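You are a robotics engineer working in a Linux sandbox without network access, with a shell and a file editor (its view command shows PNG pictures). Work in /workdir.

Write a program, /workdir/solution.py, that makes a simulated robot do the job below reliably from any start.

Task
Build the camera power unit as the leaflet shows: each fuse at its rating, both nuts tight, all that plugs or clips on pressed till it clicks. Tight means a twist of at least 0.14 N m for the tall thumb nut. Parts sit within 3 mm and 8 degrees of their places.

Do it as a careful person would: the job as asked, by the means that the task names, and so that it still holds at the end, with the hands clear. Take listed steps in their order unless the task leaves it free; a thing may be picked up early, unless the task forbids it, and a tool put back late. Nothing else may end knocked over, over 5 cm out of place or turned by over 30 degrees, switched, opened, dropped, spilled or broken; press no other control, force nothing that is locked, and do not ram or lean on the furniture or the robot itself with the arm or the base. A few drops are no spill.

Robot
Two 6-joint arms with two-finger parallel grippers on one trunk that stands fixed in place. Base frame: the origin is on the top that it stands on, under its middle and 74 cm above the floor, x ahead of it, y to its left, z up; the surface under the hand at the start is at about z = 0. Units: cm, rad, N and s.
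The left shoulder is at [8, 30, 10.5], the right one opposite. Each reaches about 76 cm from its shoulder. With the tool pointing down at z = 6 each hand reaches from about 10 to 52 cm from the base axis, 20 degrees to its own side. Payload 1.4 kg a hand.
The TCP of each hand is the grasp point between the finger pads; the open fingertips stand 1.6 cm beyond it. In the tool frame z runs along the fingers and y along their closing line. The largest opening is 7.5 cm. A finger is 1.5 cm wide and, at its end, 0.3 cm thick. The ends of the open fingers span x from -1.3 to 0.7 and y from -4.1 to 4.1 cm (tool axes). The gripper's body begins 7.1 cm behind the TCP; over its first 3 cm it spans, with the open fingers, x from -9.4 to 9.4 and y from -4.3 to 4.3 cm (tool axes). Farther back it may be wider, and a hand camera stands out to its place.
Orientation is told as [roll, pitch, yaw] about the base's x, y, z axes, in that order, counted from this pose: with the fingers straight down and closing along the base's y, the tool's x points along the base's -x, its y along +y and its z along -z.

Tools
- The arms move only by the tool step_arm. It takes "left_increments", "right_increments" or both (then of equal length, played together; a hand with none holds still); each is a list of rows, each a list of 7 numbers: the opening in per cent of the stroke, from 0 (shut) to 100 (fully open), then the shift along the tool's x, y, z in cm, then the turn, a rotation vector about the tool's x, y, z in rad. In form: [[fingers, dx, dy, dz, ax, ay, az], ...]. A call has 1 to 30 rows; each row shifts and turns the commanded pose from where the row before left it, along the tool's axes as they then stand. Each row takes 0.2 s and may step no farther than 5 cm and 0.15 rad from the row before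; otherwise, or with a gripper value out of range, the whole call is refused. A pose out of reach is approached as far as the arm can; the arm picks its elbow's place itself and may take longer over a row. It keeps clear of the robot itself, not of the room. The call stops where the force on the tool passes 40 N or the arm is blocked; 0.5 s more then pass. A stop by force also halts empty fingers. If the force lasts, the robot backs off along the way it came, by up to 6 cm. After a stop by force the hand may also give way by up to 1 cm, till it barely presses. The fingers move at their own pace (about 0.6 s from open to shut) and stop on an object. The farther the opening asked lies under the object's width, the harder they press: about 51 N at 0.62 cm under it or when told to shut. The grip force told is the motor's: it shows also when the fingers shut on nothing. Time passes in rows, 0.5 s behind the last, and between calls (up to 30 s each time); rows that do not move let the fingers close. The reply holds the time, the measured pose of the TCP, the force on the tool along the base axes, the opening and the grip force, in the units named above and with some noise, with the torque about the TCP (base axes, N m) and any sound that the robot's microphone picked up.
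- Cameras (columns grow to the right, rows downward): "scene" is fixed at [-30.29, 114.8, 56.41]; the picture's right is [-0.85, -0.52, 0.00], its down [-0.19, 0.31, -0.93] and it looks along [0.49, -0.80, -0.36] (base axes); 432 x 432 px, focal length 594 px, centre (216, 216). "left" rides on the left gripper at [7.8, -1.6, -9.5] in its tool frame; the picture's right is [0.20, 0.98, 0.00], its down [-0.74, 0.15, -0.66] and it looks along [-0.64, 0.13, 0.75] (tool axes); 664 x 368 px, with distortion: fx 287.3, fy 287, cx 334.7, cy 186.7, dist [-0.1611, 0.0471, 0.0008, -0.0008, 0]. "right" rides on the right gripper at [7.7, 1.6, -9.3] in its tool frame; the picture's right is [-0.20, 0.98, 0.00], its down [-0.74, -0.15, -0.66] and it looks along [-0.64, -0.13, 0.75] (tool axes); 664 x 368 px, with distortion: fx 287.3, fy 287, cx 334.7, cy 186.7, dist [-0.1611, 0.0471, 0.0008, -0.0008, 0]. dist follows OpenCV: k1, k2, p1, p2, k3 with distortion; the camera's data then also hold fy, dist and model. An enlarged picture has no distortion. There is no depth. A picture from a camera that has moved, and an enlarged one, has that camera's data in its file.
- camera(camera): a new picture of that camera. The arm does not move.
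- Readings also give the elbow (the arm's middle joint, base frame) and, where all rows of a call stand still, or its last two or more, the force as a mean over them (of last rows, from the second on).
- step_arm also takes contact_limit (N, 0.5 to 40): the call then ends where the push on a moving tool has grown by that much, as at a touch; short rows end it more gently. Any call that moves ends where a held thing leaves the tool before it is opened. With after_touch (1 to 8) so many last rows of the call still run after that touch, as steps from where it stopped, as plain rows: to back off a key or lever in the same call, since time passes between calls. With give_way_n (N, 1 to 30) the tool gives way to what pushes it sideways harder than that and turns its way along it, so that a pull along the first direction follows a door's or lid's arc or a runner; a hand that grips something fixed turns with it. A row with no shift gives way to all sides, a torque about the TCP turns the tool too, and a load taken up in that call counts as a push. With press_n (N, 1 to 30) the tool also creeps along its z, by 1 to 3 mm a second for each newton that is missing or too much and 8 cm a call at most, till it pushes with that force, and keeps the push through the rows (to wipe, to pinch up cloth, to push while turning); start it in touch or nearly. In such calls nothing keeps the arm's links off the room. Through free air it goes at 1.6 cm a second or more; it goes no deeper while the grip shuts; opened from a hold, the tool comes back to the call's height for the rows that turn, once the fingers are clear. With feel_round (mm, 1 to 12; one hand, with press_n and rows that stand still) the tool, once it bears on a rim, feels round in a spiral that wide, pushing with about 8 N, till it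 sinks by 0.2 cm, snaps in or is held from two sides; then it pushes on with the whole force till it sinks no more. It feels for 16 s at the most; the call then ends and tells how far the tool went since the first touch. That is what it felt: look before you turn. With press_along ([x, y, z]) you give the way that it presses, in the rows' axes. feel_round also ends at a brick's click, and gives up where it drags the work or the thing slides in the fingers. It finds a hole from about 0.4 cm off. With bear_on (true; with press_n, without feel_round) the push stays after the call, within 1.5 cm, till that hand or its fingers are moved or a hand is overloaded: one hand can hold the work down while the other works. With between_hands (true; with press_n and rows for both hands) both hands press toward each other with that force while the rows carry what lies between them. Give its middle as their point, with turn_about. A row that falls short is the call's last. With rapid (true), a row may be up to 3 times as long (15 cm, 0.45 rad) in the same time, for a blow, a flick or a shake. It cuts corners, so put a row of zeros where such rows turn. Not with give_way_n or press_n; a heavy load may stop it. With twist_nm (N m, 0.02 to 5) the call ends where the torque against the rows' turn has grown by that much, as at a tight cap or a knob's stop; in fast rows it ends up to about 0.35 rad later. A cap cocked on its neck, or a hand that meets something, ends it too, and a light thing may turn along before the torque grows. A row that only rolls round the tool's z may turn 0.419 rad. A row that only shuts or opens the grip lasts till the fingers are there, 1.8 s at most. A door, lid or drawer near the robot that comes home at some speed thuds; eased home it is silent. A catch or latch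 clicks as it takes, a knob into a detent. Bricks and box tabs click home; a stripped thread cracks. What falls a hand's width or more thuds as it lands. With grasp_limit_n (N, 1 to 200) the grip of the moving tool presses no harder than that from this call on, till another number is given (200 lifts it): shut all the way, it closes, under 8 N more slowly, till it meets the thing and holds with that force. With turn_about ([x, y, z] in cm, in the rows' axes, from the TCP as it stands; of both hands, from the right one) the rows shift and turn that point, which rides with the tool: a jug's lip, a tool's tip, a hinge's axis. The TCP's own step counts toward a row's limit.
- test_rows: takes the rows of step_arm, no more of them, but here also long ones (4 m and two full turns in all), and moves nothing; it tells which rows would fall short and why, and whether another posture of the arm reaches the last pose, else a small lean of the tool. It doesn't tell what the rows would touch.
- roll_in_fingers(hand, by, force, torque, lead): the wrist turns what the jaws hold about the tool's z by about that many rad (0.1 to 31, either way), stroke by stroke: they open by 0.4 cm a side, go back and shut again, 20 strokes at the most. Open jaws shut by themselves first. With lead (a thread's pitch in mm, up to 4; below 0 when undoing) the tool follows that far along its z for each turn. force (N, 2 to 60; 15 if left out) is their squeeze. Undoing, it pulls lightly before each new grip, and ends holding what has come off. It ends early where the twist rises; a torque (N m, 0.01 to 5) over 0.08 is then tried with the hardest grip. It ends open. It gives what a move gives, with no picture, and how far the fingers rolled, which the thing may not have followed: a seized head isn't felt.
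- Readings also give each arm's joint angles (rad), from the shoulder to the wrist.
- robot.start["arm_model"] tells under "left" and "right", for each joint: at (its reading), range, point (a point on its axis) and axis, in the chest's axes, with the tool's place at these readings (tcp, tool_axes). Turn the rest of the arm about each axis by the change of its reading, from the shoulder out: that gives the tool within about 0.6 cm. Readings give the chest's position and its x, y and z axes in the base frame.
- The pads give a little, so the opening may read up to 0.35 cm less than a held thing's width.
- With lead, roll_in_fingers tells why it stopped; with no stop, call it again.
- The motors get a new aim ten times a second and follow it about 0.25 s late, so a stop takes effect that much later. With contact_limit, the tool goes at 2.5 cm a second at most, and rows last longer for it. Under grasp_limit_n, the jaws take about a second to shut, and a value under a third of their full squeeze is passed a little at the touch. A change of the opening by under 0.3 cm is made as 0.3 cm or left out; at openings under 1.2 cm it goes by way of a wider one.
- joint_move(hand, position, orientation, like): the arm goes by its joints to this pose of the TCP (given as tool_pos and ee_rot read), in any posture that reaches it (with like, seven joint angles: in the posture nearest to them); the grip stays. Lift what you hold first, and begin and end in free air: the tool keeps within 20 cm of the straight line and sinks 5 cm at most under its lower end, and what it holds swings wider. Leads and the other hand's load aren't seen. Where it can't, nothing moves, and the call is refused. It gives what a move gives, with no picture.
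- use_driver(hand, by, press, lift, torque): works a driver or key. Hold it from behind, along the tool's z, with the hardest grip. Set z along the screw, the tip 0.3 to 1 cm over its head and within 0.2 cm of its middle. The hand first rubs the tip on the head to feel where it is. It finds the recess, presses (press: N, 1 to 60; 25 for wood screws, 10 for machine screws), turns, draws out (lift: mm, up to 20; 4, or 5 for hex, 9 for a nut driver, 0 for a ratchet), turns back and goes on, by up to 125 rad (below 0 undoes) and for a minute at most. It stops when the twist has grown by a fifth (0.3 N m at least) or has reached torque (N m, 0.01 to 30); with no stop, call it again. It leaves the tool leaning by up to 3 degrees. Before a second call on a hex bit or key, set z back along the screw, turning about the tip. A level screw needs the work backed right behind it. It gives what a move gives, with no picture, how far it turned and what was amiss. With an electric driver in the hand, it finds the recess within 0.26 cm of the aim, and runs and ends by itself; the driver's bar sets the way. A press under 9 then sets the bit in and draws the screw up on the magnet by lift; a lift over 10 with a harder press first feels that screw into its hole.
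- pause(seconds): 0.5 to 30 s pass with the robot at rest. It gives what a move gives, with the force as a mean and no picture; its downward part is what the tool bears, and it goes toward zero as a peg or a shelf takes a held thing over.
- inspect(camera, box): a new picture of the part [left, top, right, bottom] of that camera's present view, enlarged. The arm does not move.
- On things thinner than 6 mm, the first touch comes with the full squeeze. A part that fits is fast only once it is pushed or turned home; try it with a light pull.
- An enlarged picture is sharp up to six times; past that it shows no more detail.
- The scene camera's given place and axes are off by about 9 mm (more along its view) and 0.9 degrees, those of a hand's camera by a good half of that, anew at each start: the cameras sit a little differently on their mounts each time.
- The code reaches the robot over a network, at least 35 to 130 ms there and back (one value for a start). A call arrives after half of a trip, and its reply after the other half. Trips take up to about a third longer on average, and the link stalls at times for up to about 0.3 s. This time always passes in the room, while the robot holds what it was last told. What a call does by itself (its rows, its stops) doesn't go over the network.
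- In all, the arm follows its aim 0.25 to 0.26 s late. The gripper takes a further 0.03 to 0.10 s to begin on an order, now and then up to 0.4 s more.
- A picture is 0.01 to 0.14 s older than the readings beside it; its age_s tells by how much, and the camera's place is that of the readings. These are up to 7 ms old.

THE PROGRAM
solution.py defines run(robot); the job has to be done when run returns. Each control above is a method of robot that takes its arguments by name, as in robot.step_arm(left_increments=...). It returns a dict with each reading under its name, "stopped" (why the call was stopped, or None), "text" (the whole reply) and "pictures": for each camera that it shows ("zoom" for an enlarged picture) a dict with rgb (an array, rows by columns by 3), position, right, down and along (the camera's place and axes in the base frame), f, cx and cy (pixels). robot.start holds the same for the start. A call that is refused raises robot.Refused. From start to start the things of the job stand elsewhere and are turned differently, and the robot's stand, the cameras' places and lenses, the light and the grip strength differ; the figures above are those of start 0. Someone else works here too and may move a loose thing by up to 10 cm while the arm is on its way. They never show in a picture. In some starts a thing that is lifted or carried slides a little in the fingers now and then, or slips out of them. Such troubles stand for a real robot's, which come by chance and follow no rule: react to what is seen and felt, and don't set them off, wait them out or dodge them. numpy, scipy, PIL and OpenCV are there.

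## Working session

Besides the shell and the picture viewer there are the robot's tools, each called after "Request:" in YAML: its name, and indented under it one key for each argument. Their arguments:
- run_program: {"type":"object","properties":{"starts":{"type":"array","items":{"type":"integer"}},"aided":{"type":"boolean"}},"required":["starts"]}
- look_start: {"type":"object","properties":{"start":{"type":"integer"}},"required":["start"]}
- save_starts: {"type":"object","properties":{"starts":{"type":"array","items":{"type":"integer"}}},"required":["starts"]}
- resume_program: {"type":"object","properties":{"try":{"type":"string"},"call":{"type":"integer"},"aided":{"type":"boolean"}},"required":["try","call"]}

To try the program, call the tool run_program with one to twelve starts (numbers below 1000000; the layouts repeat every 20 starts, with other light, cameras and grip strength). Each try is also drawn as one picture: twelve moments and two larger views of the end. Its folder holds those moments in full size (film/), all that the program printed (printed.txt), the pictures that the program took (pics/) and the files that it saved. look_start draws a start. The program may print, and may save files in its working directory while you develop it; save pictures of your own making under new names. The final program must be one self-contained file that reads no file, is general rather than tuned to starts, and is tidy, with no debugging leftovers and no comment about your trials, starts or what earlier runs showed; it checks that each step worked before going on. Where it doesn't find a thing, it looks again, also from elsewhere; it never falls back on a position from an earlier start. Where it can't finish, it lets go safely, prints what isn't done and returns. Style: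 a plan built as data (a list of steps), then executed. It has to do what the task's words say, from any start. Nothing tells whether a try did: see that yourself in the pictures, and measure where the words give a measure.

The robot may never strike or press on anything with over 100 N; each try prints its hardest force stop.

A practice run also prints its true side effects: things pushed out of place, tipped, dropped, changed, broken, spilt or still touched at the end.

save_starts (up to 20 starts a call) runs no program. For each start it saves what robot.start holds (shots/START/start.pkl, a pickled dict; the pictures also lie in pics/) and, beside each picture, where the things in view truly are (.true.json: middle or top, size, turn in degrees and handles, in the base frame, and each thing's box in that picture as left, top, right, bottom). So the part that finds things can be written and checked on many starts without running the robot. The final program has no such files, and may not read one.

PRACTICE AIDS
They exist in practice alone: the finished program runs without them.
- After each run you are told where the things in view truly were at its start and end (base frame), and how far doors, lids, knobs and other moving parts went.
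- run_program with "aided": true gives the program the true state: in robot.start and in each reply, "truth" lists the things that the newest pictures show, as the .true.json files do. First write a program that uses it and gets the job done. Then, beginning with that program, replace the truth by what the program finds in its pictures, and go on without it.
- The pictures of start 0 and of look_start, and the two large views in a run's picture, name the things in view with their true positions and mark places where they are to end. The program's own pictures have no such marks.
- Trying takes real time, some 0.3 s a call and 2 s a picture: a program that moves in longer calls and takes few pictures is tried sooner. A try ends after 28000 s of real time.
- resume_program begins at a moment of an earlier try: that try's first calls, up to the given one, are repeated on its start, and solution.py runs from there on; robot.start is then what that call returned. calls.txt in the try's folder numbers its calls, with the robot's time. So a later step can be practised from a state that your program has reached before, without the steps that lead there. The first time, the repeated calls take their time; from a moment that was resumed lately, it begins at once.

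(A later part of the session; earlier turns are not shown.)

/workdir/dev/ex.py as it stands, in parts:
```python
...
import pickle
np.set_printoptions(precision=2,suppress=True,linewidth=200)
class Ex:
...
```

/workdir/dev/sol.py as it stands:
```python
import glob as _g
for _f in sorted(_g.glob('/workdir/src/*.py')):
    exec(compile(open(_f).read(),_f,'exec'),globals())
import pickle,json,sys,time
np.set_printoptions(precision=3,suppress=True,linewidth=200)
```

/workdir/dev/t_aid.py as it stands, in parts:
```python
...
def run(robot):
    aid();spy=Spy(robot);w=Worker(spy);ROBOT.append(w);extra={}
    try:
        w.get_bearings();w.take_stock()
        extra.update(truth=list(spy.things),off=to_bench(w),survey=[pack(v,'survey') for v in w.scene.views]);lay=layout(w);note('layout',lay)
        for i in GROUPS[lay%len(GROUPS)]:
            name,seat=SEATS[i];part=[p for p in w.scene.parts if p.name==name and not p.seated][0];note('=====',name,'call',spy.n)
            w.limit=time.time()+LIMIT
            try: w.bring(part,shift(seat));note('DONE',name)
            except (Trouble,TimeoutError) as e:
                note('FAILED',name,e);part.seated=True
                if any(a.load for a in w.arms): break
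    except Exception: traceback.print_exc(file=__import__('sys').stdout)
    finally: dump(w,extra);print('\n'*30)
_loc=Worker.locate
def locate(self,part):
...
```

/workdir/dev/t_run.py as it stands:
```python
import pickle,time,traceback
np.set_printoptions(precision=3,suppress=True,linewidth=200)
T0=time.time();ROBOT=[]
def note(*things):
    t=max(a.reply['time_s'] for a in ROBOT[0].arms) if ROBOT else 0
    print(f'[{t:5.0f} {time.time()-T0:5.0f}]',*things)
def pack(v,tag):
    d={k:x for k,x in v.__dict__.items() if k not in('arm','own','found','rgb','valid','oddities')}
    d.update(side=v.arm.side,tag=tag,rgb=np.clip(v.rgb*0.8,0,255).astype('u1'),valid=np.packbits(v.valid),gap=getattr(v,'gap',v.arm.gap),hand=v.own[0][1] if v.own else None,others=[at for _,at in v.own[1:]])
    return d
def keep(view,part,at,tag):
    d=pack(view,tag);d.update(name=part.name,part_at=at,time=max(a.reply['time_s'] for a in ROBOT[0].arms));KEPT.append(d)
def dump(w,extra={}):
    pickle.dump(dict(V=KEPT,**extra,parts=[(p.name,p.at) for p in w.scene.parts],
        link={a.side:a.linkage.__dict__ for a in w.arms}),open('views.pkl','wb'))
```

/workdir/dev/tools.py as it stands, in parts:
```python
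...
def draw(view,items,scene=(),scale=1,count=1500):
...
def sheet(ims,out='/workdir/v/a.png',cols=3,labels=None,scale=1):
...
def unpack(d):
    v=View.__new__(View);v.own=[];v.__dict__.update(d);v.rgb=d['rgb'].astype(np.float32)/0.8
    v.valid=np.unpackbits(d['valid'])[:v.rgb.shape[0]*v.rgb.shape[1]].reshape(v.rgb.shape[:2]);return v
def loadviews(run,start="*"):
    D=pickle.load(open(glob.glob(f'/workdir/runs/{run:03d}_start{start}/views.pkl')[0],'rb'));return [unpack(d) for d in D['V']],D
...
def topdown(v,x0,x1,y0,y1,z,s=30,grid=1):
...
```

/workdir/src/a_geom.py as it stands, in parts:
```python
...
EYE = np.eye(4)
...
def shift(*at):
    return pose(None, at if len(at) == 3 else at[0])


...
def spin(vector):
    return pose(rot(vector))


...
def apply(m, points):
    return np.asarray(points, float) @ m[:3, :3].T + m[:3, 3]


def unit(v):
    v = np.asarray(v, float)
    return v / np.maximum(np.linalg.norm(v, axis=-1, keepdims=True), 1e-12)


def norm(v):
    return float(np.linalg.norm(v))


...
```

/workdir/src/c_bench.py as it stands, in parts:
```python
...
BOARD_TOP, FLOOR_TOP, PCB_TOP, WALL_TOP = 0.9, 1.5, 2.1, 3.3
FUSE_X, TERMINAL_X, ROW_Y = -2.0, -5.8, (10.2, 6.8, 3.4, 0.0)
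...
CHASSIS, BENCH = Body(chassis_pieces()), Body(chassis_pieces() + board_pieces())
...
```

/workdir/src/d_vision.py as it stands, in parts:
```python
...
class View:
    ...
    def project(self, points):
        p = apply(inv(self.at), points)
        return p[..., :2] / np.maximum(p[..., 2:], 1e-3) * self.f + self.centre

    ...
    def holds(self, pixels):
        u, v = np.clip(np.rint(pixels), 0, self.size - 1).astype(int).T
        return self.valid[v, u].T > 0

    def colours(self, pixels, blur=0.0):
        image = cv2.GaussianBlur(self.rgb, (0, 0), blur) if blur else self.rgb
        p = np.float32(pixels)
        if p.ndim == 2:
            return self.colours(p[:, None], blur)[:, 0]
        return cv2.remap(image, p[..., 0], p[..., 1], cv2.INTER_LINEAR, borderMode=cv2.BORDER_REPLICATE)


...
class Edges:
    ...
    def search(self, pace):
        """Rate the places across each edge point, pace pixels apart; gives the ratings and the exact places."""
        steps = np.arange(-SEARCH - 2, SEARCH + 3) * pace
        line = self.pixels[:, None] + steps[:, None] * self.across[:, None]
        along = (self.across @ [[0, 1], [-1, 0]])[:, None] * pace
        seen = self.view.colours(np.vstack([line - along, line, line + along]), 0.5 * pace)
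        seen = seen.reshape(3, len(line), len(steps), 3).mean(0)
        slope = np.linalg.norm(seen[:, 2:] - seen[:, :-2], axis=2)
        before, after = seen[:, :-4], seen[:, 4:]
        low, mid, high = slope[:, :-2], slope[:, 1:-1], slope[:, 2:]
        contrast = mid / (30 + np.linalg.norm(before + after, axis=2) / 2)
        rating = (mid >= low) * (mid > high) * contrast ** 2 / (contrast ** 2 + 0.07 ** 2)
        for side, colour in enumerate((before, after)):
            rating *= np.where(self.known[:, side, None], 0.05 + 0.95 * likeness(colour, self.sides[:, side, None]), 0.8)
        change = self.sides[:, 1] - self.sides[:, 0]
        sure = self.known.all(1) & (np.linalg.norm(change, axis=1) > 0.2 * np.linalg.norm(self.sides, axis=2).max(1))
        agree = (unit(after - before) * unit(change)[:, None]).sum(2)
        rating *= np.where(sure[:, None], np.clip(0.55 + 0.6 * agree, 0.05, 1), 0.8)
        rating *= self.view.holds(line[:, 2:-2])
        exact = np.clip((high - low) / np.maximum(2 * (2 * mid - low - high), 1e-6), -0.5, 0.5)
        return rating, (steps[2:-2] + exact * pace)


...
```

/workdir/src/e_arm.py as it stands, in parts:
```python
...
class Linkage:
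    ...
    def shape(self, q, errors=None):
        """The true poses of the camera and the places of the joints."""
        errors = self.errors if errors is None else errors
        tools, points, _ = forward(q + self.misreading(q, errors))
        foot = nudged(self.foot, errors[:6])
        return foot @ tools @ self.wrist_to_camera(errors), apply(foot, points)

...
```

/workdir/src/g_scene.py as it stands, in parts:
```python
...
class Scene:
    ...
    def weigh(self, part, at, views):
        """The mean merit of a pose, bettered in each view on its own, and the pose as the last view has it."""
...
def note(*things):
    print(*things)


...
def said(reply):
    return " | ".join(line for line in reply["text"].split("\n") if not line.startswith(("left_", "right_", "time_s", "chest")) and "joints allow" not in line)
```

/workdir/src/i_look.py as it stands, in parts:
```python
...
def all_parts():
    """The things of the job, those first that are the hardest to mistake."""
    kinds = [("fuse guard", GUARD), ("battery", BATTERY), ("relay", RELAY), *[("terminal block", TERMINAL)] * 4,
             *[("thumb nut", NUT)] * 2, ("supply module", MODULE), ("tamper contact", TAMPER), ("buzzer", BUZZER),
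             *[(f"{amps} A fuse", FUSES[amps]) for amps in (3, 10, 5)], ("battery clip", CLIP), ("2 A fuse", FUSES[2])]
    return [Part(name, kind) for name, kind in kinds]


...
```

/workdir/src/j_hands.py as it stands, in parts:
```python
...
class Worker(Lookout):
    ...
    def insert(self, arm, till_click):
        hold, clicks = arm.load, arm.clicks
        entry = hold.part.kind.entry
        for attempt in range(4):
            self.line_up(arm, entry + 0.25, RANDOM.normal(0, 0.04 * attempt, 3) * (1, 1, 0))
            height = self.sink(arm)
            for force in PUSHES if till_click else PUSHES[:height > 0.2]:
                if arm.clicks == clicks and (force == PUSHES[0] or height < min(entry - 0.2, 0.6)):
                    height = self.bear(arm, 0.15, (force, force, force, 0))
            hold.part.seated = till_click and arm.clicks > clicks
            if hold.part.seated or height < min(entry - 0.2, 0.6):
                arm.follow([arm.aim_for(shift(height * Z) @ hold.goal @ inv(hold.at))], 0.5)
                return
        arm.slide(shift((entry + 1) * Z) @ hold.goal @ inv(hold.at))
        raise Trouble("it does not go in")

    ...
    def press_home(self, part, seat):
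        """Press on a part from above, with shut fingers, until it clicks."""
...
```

```bash
cd /workdir; sed -i 's/PUSHES\[:height > 0.2\]/PUSHES[:int(height > 0.2)]/' src/j_hands.py
python3 - <<'E'
p='/workdir/dev/t_run.py';s=open(p).read()
s=s.replace("    print(f'[{t:5.0f} {time.time()-T0:5.0f}]',*things)","    line=' '.join(map(str,(f'[{t:4.0f} {time.time()-T0:4.0f}]',*things))).replace('np.float64','')\n    LOG.write(re.sub(r'  +',' ',line)+'\\n');LOG.flush()\n    if things[0] in('DONE','FAILED'): SAY(line)")
s=s.replace("T0=time.time();","SAY=print;LOG=open('log.txt','w')\ndef print(*a,**k): note('PRINT',*a)\nT0=time.time();").replace("precision=3","precision=2")
open(p,'w').write(s)
p='/workdir/dev/t_aid.py';s=open(p).read()
s=s.replace("traceback.print_exc(file=__import__('sys').stdout)","note('FAILED',traceback.format_exc()[-700:])").replace(";print('\\n'*30)","")
open(p,'w').write(s)
p='/workdir/src/g_scene.py';s=open(p).read()
s=s.replace('and "joints allow" not in line','and "joints allow" not in line and "stops so far" not in line');open(p,'w').write(s)
E
for s in 3 7; do echo "-- $s"; grep -vE "stops so far: .$|anchor|stock|in hand|chassis|fingers |sight|at part|line up" runs/017_start$s/printed.txt | sed 's/np.float64//g; s/  */ /g' | cut -c1-170 | head -36; done
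```

```text
-- 3
[ 97 147] layout 3
[ 97 147] ===== 5 A fuse call 53
[ 115 163] examine 5 A fuse [(1.02), (0.83), (0.74)] [(0.93), (0.6)]
[ 118 169] examine 5 A fuse [(2.23), (1.56), (1.46)] [(1.71), (0.78), (0.69), (0.53)]
[ 118 173] plan 5 A fuse ((5.2), ['left'])
[ 131 186] gripped 1.79 1.87 37.3
[ 145 213] bear 0.8 (0,) 0.0 -> [-0.108 -0.092 0.596 -0.031 -0.004 0.019] [-1.8, -2.1, 0.5]
[ 146 215] bear 0.8 (0,) 0.0 -> [ 0.021 0.015 0.519 -0.036 -0.013 0.024] [-3.7, 0.9, 3.7]
[ 150 226] bear 0.45 (0,) 0.3 -> [-0.014 0.06 0.162 -0.028 -0.005 0.021] [-1.8, 2.6, -0.8]
[ 151 229] bear 0.8 (0,) 0.0 -> [ 0.012 0.054 0.02 -0.027 -0.007 0.022] [-3.7, 0.6, 4.6]
[ 156 240] bear 0.15 (12, 12, 12, 0) 0.0 -> [ 0.023 0.109 0.025 -0.022 -0.011 0.023] [-3.3, 4.8, 1.3]
[ 163 259] bear 0.15 (20, 20, 20, 0) 0.0 -> [-0.035 0.082 0.072 -0.028 -0.007 0.023] [-2.8, 0.0, -1.0]
[ 172 283] bear 0.15 (27, 27, 27, 0) 0.0 -> [-0.044 0.067 -0.05 -0.025 0.001 0.022] [-2.2, 4.2, 1.2]
[ 180 301] said left stops so far: 1 | stopped in row 30 (left hand): the arm was blocked; the commanded pose is now the measured one
[ 180 301] bear 0.15 (33, 33, 33, 0) 0.0 -> [-0.377 -0.314 -0.145 -0.051 0.034 0.01 ] [-0.1, 0.3, 3.0]
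[ 182 308] left at [-0.014 -0.01 0.039 -0.006 -0.006 -0.001] seated False
[ 199 333] pressed 20 [ 0.01 0.005 -0.124 -0. -0.014 -0.001]
[ 208 354] pressed 27 [ 0.073 0.005 -0.135 0.003 -0.007 -0. ]
[ 219 381] pressed 33 [ 0.12 0.051 -0.167 -0. -0.006 -0.003]
[ 220 383] pressed home False [ 0.111 -0.002 0.024 -0.004 -0.024 -0.004]
[ 220 383] DONE 5 A fuse
[ 220 383] ===== 10 A fuse call 104
[ 223 388] examine 10 A fuse [(1.46), (1.09), (1.02)] [(1.37), (0.96), (0.87)]
[ 223 391] plan 10 A fuse ((7.57), ['left', 'left'])
[ 235 456] gripped 1.72 1.87 32.7
[ 245 472] left at [-0.134 0.034 0.137 0.008 0.069 -0.03 ] seated False
[ 245 473] plan 10 A fuse ((3.99), ['left'])
[ 257 485] gripped 1.79 1.87 36.7
[ 269 507] bear 0.8 (0,) 0.0 -> [-0.153 0.11 0.579 0.009 0.01 -0.001] [-2.9, 0.9, 2.6]
[ 272 518] bear 0.45 (0,) 0.3 -> [-0.264 -0.054 0.301 0.015 0.003 -0.002] [-2.3, 3.3, -2.4]
[ 274 520] bear 0.8 (0,) 0.0 -> [-0.191 0.008 0.149 0.012 0.003 -0.002] [-0.1, 1.6, 0.5]
[ 278 537] bear 0.15 (12, 12, 12, 0) 0.0 -> [-0.212 -0.023 0.287 0.011 0. 0.004] [0.0, -0.1, -5.3]
[ 286 562] bear 0.15 (20, 20, 20, 0) 0.0 -> [-0.088 -0.023 0.067 0.016 -0.006 0.002] [-0.2, 1.3, -1.6]
[ 296 595] bear 0.15 (27, 27, 27, 0) 0.0 -> [-0.017 0.004 0.055 0.017 -0.009 -0.002] [-1.5, 4.4, -1.7]
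[ 303 618] said left stops so far: 2 | stopped in row 30 (left hand): the arm was blocked (hand on something outside); the commanded pose is now the measured one
[ 303 618] bear 0.15 (33, 33, 33, 0) 0.0 -> [ 0.087 0.237 -0.016 0.021 -0.015 -0.006] [1.7, 0.8, 2.2]
-- 7
[ 91 128] layout 7
[ 91 128] ===== 5 A fuse call 54
[ 107 143] examine 5 A fuse [(1.28), (1.12), (1.08)] [(1.61), (1.01), (0.81)]
[ 107 151] plan 5 A fuse ((1.92), ['left'])
[ 120 165] gripped 0.48 0.52 33.4
[ 129 188] bear 0.8 (0,) 0.0 -> [ 0.035 -0.061 0.442 -0.003 0.003 0.001] [0.7, 0.2, 2.1]
[ 130 191] bear 0.8 (0,) 0.0 -> [ 0.015 -0.071 0.432 -0.003 0.003 0.001] [2.7, -2.0, 5.5]
[ 134 200] bear 0.45 (0,) 0.3 -> [-0.126 -0.119 0.409 -0.001 0.012 0.002] [-8.2, 4.6, 1.9]
[ 140 216] bear 0.45 (0,) 0.55 -> [-0.079 -0.059 0.423 0.002 0.015 -0.003] [-5.2, 4.2, -1.5]
[ 143 223] bear 0.15 (12, 12, 12, 0) 0.0 -> [-0.126 -0.092 0.445 -0.003 0.008 0.002] [-0.2, -0.5, 3.0]
[ 146 232] bear 0.15 (20, 20, 20, 0) 0.0 -> [-0.127 -0.072 0.425 -0.003 0.008 0.002] [-6.0, 4.8, -1.3]
[ 150 242] bear 0.15 (27, 27, 27, 0) 0.0 -> [-0.132 0.327 0.015 0.001 0.006 -0.004] [-0.5, 0.3, -0.9]
[ 156 256] bear 0.15 (33, 33, 33, 0) 0.0 -> [-0.189 0.336 -0.038 0.005 0.013 -0.002] [4.8, -5.7, 3.7]
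[ 158 264] left at [-0.113 0.274 -0.107 0. 0.026 0.007] seated False
[ 160 269] examine 5 A fuse [(1.24), (1.14), (1.12)] [(1.27), (1.01), (0.97)]
[ 160 269] plan 5 A fuse ((2.14), ['left'])
[ 169 279] gripped 0.44 0.52 32.5
[ 179 307] bear 0.8 (0,) 0.0 -> [-0.091 -0.042 0.598 -0.004 0.001 0.006] [1.0, 0.6, 3.2]
[ 183 315] bear 0.45 (0,) 0.3 -> [-0.081 -0.209 0.402 -0.002 0.007 0. ] [0.0, 0.6, -0.6]
[ 189 331] bear 0.45 (0,) 0.55 -> [-0.046 -0.143 0.241 -0.004 0.009 0.001] [-2.0, 1.8, -0.8]
[ 190 333] bear 0.8 (0,) 0.0 -> [-0.071 -0.153 0.12 -0.004 0.005 0.001] [-0.7, 0.8, 1.3]
[ 193 340] bear 0.15 (12, 12, 12, 0) 0.0 -> [-0.096 -0.173 0.259 -0.004 0.004 0. ] [-3.1, 1.5, -2.6]
[ 198 351] bear 0.15 (20, 20, 20, 0) 0.0 -> [-0.167 -0.237 0.258 -0.006 0.003 0.003] [6.9, -3.1, 0.7]
[ 204 364] bear 0.15 (27, 27, 27, 0) 0.0 -> [-0.052 -0.135 0.236 -0.006 0.004 -0.007] [0.9, 0.9, -1.6]
[ 210 380] bear 0.15 (33, 33, 33, 0) 0.0 -> [-0.122 -0.211 0.267 -0.009 0.007 0. ] [-4.0, 1.7, -2.5]
[ 213 385] left at [-0.052 -0.342 0.185 -0.05 0.008 -0.014] seated False
[ 213 385] FAILED 5 A fuse limit
[ 213 385] ===== 10 A fuse call 125
[ 216 389] examine 10 A fuse [(1.96), (1.38), (1.3)] [(1.05), (0.89)]
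[ 216 393] plan 10 A fuse False
10 A fuse: no way was found to grip the 10 A fuse and bring it to its place
[ 216 395] plan 10 A fuse False
10 A fuse: no way was found to grip the 10 A fuse and bring it to its place
[ 216 397] plan 10 A fuse False
10 A fuse: no way was found to grip the 10 A fuse and bring it to its place
[ 216 399] plan 10 A fuse False
```

```bash
cd /workdir; grep -hE "bear|said|left at" runs/017_start1/printed.txt runs/017_start5/printed.txt | sed 's/np.float64//g; s/  */ /g' | cut -c1-100 | head -24; cd dev; rm -f ../v/*.png; cat > show.py <<'E'
from tools import *
run=int(sys.argv[1]);st=sys.argv[2];T=[float(x) for x in sys.argv[3:]]
V,D=loadviews(run,st)
K={p.name:p.body for p in all_parts()}
V=[min(V,key=lambda v:abs(v.time-t)) for t in T]
ims=[]
for v in V:
    im=draw(v,[(K[v.name],v.part_at)]+[(CHASSIS,EYE)]*(v.tag!='examine'),count=150)
    h,w=im.shape[:2];ims.append(im[:,max(0,w//2-220):w//2+220])
sheet(ims,cols=3,labels=[f'{v.time:.0f} {v.tag} {v.name}' for v in V],scale=0.9)
E
python3 show.py 17 7 128 158 178 213 330 353
```

```text
[ 136 210] bear 0.8 (0,) 0.0 -> [-0.005 0.006 0.508 0.014 0. 0.002] [-2.3, -2.8, 4.4]
[ 140 221] bear 0.45 (0,) 0.3 -> [-0.016 0.015 0.467 0.016 -0.004 -0.005] [-6.0, -3.3, 2.3]
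[ 146 239] bear 0.45 (0,) 0.55 -> [-0.012 0.048 0.426 0.009 -0.004 -0.004] [-4.1, -1.5, 2.1]
[ 151 251] bear 0.15 (12, 12, 12, 0) 0.0 -> [-0.009 0.035 0.411 0.01 -0.008 0.001] [4.8, -1.4, 1.0]
[ 156 265] bear 0.8 (0,) 0.0 -> [-0.029 -0.047 0.314 -0.004 -0.004 -0.003] [-1.1, 1.4, 0.5]
[ 160 275] bear 0.45 (0,) 0.3 -> [-0.031 -0.034 0.771 0.017 -0.002 -0.004] [-6.3, 2.8, 1.1]
[ 166 290] bear 0.45 (0,) 0.55 -> [-0.042 0.21 1.505 0.025 -0.006 -0.001] [-2.1, 0.6, -0.6]
[ 170 300] bear 0.15 (12, 12, 12, 0) 0.0 -> [-0.064 0.051 2.407 0.02 -0.002 0.001] [-3.9, -2.0, -1.2
[ 174 312] bear 0.8 (0,) 0.0 -> [-0.007 -0.002 0.627 0.007 -0.002 -0.001] [1.0, -3.8, 4.1]
[ 176 315] bear 0.8 (0,) 0.0 -> [ 0.008 -0.012 0.471 0.021 0.001 -0. ] [-1.1, -4.8, 7.1]
[ 180 325] bear 0.45 (0,) 0.3 -> [ 0.007 -0.011 0.458 0.016 0.005 -0.008] [-4.2, -3.5, 4.0]
[ 186 342] bear 0.45 (0,) 0.55 -> [ 0.016 0.028 0.401 0.018 -0.007 -0.006] [-3.6, -2.7, 3.3]
[ 190 353] bear 0.15 (12, 12, 12, 0) 0.0 -> [ 0.027 0.013 0.39 0.011 -0.005 0.005] [-3.0, -1.3, -1.6
[ 196 369] bear 0.15 (20, 20, 20, 0) 0.0 -> [ 0.049 0.016 0.239 0.004 -0.012 0.003] [-7.0, 0.2, 1.4]
[ 203 387] said right heard: snap
[ 205 393] bear 0.15 (27, 27, 27, 0) 0.0 -> [-0.008 -0.093 0.001 -0.004 -0.008 0.004] [1.6, -3.1, 0.
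[ 208 399] left at [ 0.084 -0.051 0. 0.001 -0.022 -0.008] seated True
[ 232 437] bear 0.8 (0,) 0.0 -> [-0.061 0.131 0.521 0.001 -0. -0.003] [-5.9, -4.1, -0.4]
[ 234 439] bear 0.8 (0,) 0.0 -> [-0.107 0.117 0.518 0.005 0.001 -0. ] [1.7, 1.9, 5.1]
[ 237 449] bear 0.45 (0,) 0.3 -> [-0.115 0.117 0.512 0.005 0.007 -0.007] [-5.2, -3.0, 1.1]
[ 244 465] bear 0.45 (0,) 0.55 -> [-0.117 0.225 0.55 0.016 0.004 -0.002] [-2.1, -1.7, 3.0]
[ 246 472] bear 0.15 (12, 12, 12, 0) 0.0 -> [-0.216 0.153 0.595 0.003 0.004 0.003] [4.7, 2.8, 1.8]
[ 252 483] bear 0.8 (0,) 0.0 -> [-0.12 0.209 0.599 0.011 -0.003 0.003] [-1.1, 0.2, -0.4]
[ 254 485] bear 0.8 (0,) 0.0 -> [ 0.033 0.139 0.181 0.012 -0.004 0.001] [1.0, 1.5, 2.1]
```

View /workdir/v/a.png

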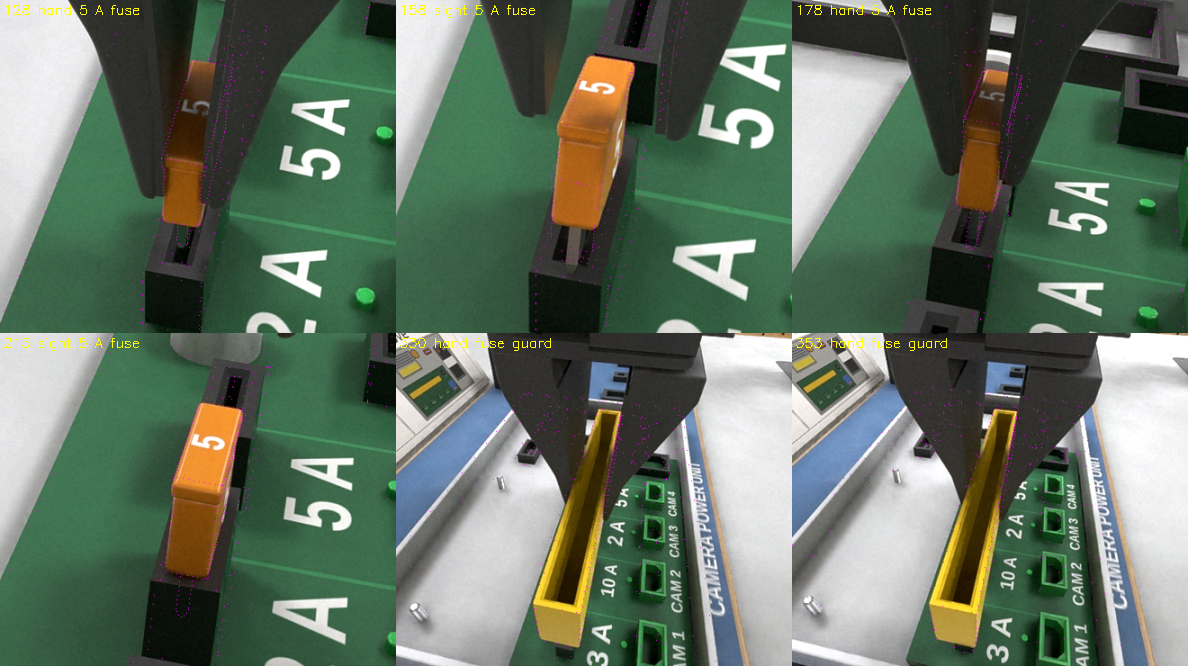

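```bash
cd /workdir/dev; rm -f ../v/*.png; sed -i 's/count=150/count=1200/' show.py; python3 show.py 17 3 144 182 220 268 305 417; grep -E "^\[ +(30[3-9]|31[0-9]|32[0-9]|33[0-9]|34[0-9]) " ../runs/017_start3/printed.txt | grep -vE "stops so far: .$|anchor" | sed 's/np.float64//g; s/  */ /g' | cut -c1-140 | head -12
```

```text
[ 303 618] said left stops so far: 2 | stopped in row 30 (left hand): the arm was blocked (hand on something outside); the commanded pose is
[ 303 618] bear 0.15 (33, 33, 33, 0) 0.0 -> [ 0.087 0.237 -0.016 0.021 -0.015 -0.006] [1.7, 0.8, 2.2]
[ 306 624] sight 10 A fuse 0.43 171 [ 0.036 0.1 -0.037] [ 0.014 0.062 -0.034]
[ 306 624] left at [ 0.056 0.014 -0.074 0.002 -0.08 -0.037] seated False
[ 306 624] FAILED 10 A fuse limit
[ 306 624] ===== fuse guard call 160
[ 313 631] examine fuse guard [(1.19), (1.11), (0.94)] [(0.99), (0.85), (0.78)]
[ 313 636] plan fuse guard False
[ 323 646] sight fuse guard 0.31 251 [-0.034 -0.052 -0.109] [ 0.022 0.032 -0. ]
[ 327 649] at part [ 0.022 0.05 0.072 0. 0.001 -0. ] [-2.2, 0.7, 0.2]
[ 328 651] gripped 2.81 2.87 37.0
[ 330 653] in hand fuse guard 0.42 296 [ 0.105 -0.018 -0.013] [ 0.03 0.012 -0.021] gap 2.81
```

View /workdir/v/a.png

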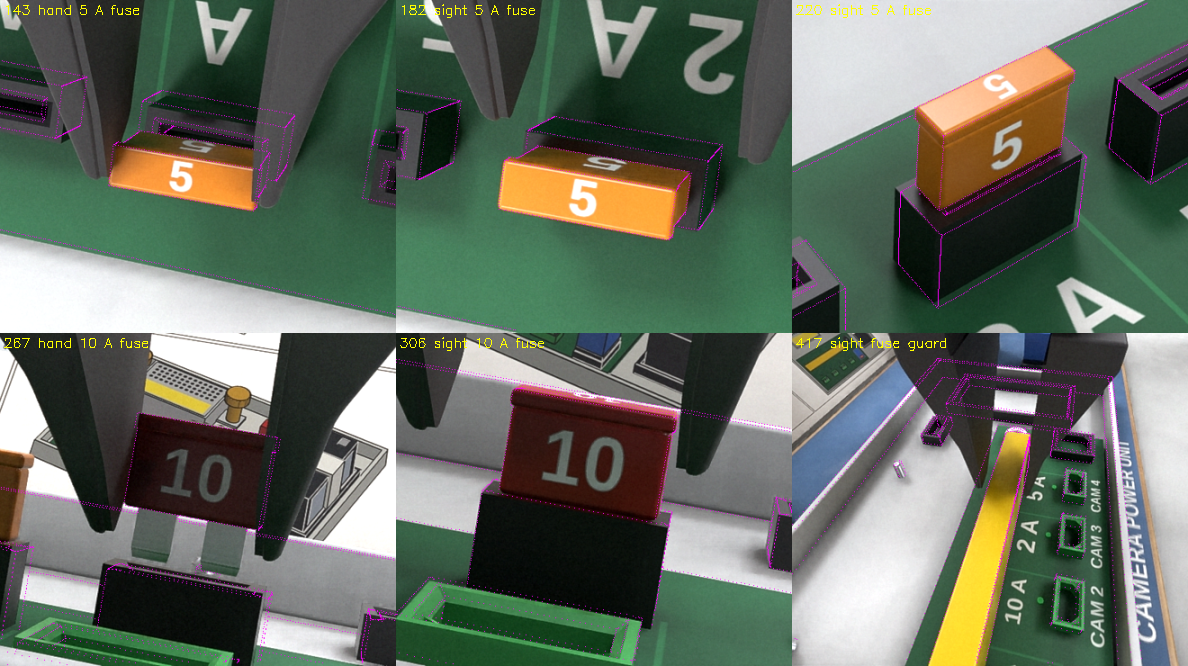

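```bash
cd /workdir
cd dev; rm -f ../v/*.png; python3 - <<'E'
from tools import *
ims=[]
for st in range(8):
    V,D=loadviews(17,st);S=[unpack(d) for d in D['survey']]
    c=np.array([-3.9,5.1,2.11])
    ok=[v for v in S if v.holds(v.project(np.array([c+(0,7,0),c-(0,7,0)]))).all()]
    v=max(ok,key=lambda v:unit(v.eye-c)[2]/norm(v.eye-c))
    ims.append(topdown(v,-5.2,-2.4,-1.8,12,2.11,s=40,grid=50))
V,D=loadviews(17,7);v=min(V,key=lambda v:abs(v.time-330));ims.append(topdown(v,-5.2,-2.4,-1.8,12,2.11,s=40,grid=1))
v=min(V,key=lambda v:abs(v.time-128));ims.append(topdown(v,-5.2,-2.4,-1.8,12,2.11,s=40,grid=1))
sheet(ims,cols=2)
E
```

```text
(no output)
```

View /workdir/v/a.png

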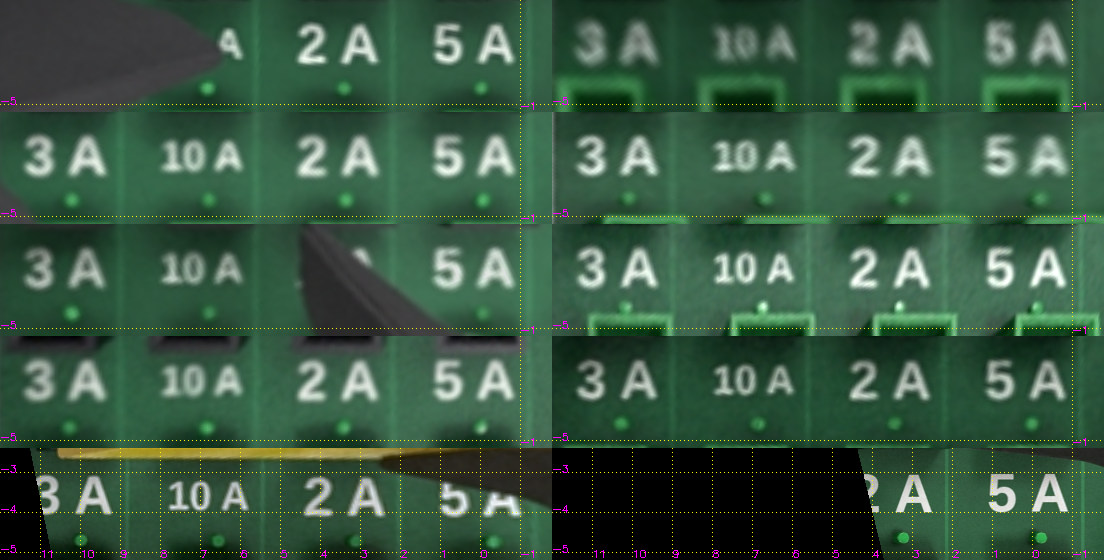

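```bash
cd /workdir; cat > src/d_vision3.py <<'E'
# ======================================================================== reading the ratings on the circuit board

LABEL_X, LABEL_ASIDE, LABEL_SCALE = -3.55, 0.17, 30
# width and strokes of each character, in hundredths of its height
GLYPHS = {"0": (68, [(34, 92), (14, 78), (10, 50), (14, 22), (34, 8), (54, 22), (58, 50), (54, 78), (34, 92)]),
          "1": (70, [(10, 76), (36, 92), (36, 8), (8, 8), (62, 8)]),
          "2": (68, [(8, 74), (18, 89), (36, 92), (54, 85), (57, 66), (42, 44), (12, 16), (9, 8), (62, 8)]),
          "3": (68, [(8, 77), (22, 91), (42, 92), (56, 76), (48, 57), (28, 52), (48, 48), (60, 28), (45, 8), (22, 8), (7, 24)]),
          "5": (68, [(58, 92), (16, 92), (13, 50), (34, 60), (54, 52), (60, 30), (45, 8), (22, 8), (8, 22)]),
          " ": (42, []), "A": (94, [(10, 4), (47, 94), (84, 4), (73, 31), (21, 31)])}


def printed(text):
    """A picture of a label, 2 cm wide."""
    width, canvas = sum(GLYPHS[c][0] for c in text), np.zeros((140, 240), np.float32)
    scale, left = 204 / width, 0
    for character in text:
        if GLYPHS[character][1]:
            line = (np.array(GLYPHS[character][1]) + (left - width / 2, -50)) * (scale, -scale) + (120, 70)
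            cv2.polylines(canvas, [np.int32(np.rint(line))], False, 1.0, round(17 * scale))
        left += GLYPHS[character][0]
    return cv2.GaussianBlur(cv2.resize(canvas, None, None, LABEL_SCALE / 100, LABEL_SCALE / 100, cv2.INTER_AREA), (0, 0), 1)


def label_matches(view, y, ratings):
    """How well the label of the row at y agrees with each of the ratings."""
    down, right = np.mgrid[-1:1:1 / LABEL_SCALE, -1.5:1.5:1 / LABEL_SCALE]
    points = np.dstack([LABEL_X - down, y + LABEL_ASIDE - right, np.full(down.shape, PCB_TOP)])
    whiteness = view.colours(view.project(points))[..., 0].copy()
    return [cv2.matchTemplate(whiteness, printed(f"{amps} A"), cv2.TM_CCOEFF_NORMED).max() for amps in ratings]
E
cd dev; python3 - <<'E'
from tools import *
for st in range(8):
    V,D=loadviews(17,st);S=[unpack(d) for d in D['survey']]
    c=np.array([-3.9,5.1,2.11])
    ok=[v for v in S if v.holds(v.project(np.array([c+(0,7,0),c-(0,7,0)]))).all()]
    v=max(ok,key=lambda v:unit(v.eye-c)[2]/norm(v.eye-c))
    print(st,' | '.join(' '.join(f'{x:.2f}' for x in label_matches(v,y,(3,10,2,5))) for y in ROW_Y))
E
```

```text
0 0.14 0.20 0.16 0.09 | 0.53 0.56 0.53 0.52 | 0.86 0.55 0.95 0.77 | 0.88 0.59 0.79 0.94
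1 0.86 0.58 0.81 0.80 | 0.59 0.85 0.56 0.62 | 0.84 0.56 0.86 0.79 | 0.84 0.61 0.77 0.88
2 0.92 0.59 0.86 0.84 | 0.57 0.91 0.53 0.57 | 0.85 0.57 0.93 0.77 | 0.86 0.60 0.77 0.91
3 0.92 0.59 0.86 0.83 | 0.55 0.90 0.51 0.54 | 0.84 0.57 0.92 0.76 | 0.82 0.62 0.75 0.88
4 0.91 0.60 0.85 0.83 | 0.54 0.91 0.51 0.56 | 0.26 0.29 0.27 0.24 | 0.86 0.61 0.77 0.92
5 0.93 0.58 0.86 0.85 | 0.52 0.92 0.48 0.51 | 0.84 0.56 0.94 0.75 | 0.86 0.58 0.77 0.93
6 0.91 0.60 0.87 0.85 | 0.57 0.91 0.53 0.57 | 0.86 0.56 0.94 0.77 | 0.88 0.58 0.78 0.94
7 0.93 0.58 0.85 0.84 | 0.51 0.94 0.48 0.51 | 0.85 0.56 0.94 0.76 | 0.86 0.59 0.75 0.93
```

```bash
cd /workdir/dev; rm -f ../v/*.png; python3 - <<'E'
from tools import *
ims=[]
for st in (3,7):
    V,D=loadviews(17,st);sc=Scene(all_parts());p=sc.parts[0]
    for v in [v for v in V if v.name=='fuse guard'][:4]:
        if v.tag=='hand': continue
        at=v.part_at;fl=at@shift(p.body.middle)@spin(Y*math.pi)@shift(-p.body.middle)
        out=[]
        for a in (at,fl):
            pts=apply(a,np.stack(np.meshgrid(np.linspace(-.55,.55,9),np.linspace(-5.5,5.5,23),[0.]),-1)[:,:,0])
            prof=np.median(v.colours(v.project(pts)).sum(2),0)
            out.append((round(sc.weigh(p,a,[v])[0],2),'facing',round(unit(v.eye-a[:3,3])@-a[:3,2],2),'contrast',round(np.ptp(prof)/prof.mean(),2)))
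        print(st,v.tag,str(out).replace('np.float64','').replace('np.float32',''));im=draw(v,[(p.body,at)],count=300);ims.append(im[:,110:-110])
sheet(ims,cols=3,scale=0.8)
E
```

```text
3 examine [((1.02), 'facing', (-0.25), 'contrast', (0.01)), ((0.78), 'facing', (0.15), 'contrast', (0.4))]
3 sight [((1.19), 'facing', (-0.25), 'contrast', (0.05)), ((1.09), 'facing', (0.05), 'contrast', (0.17))]
7 examine [((1.75), 'facing', (-0.53), 'contrast', (0.04)), ((1.48), 'facing', (0.45), 'contrast', (0.78))]
7 sight [((2.0), 'facing', (-0.04), 'contrast', (0.2)), ((1.95), 'facing', (-0.16), 'contrast', (0.09))]
```

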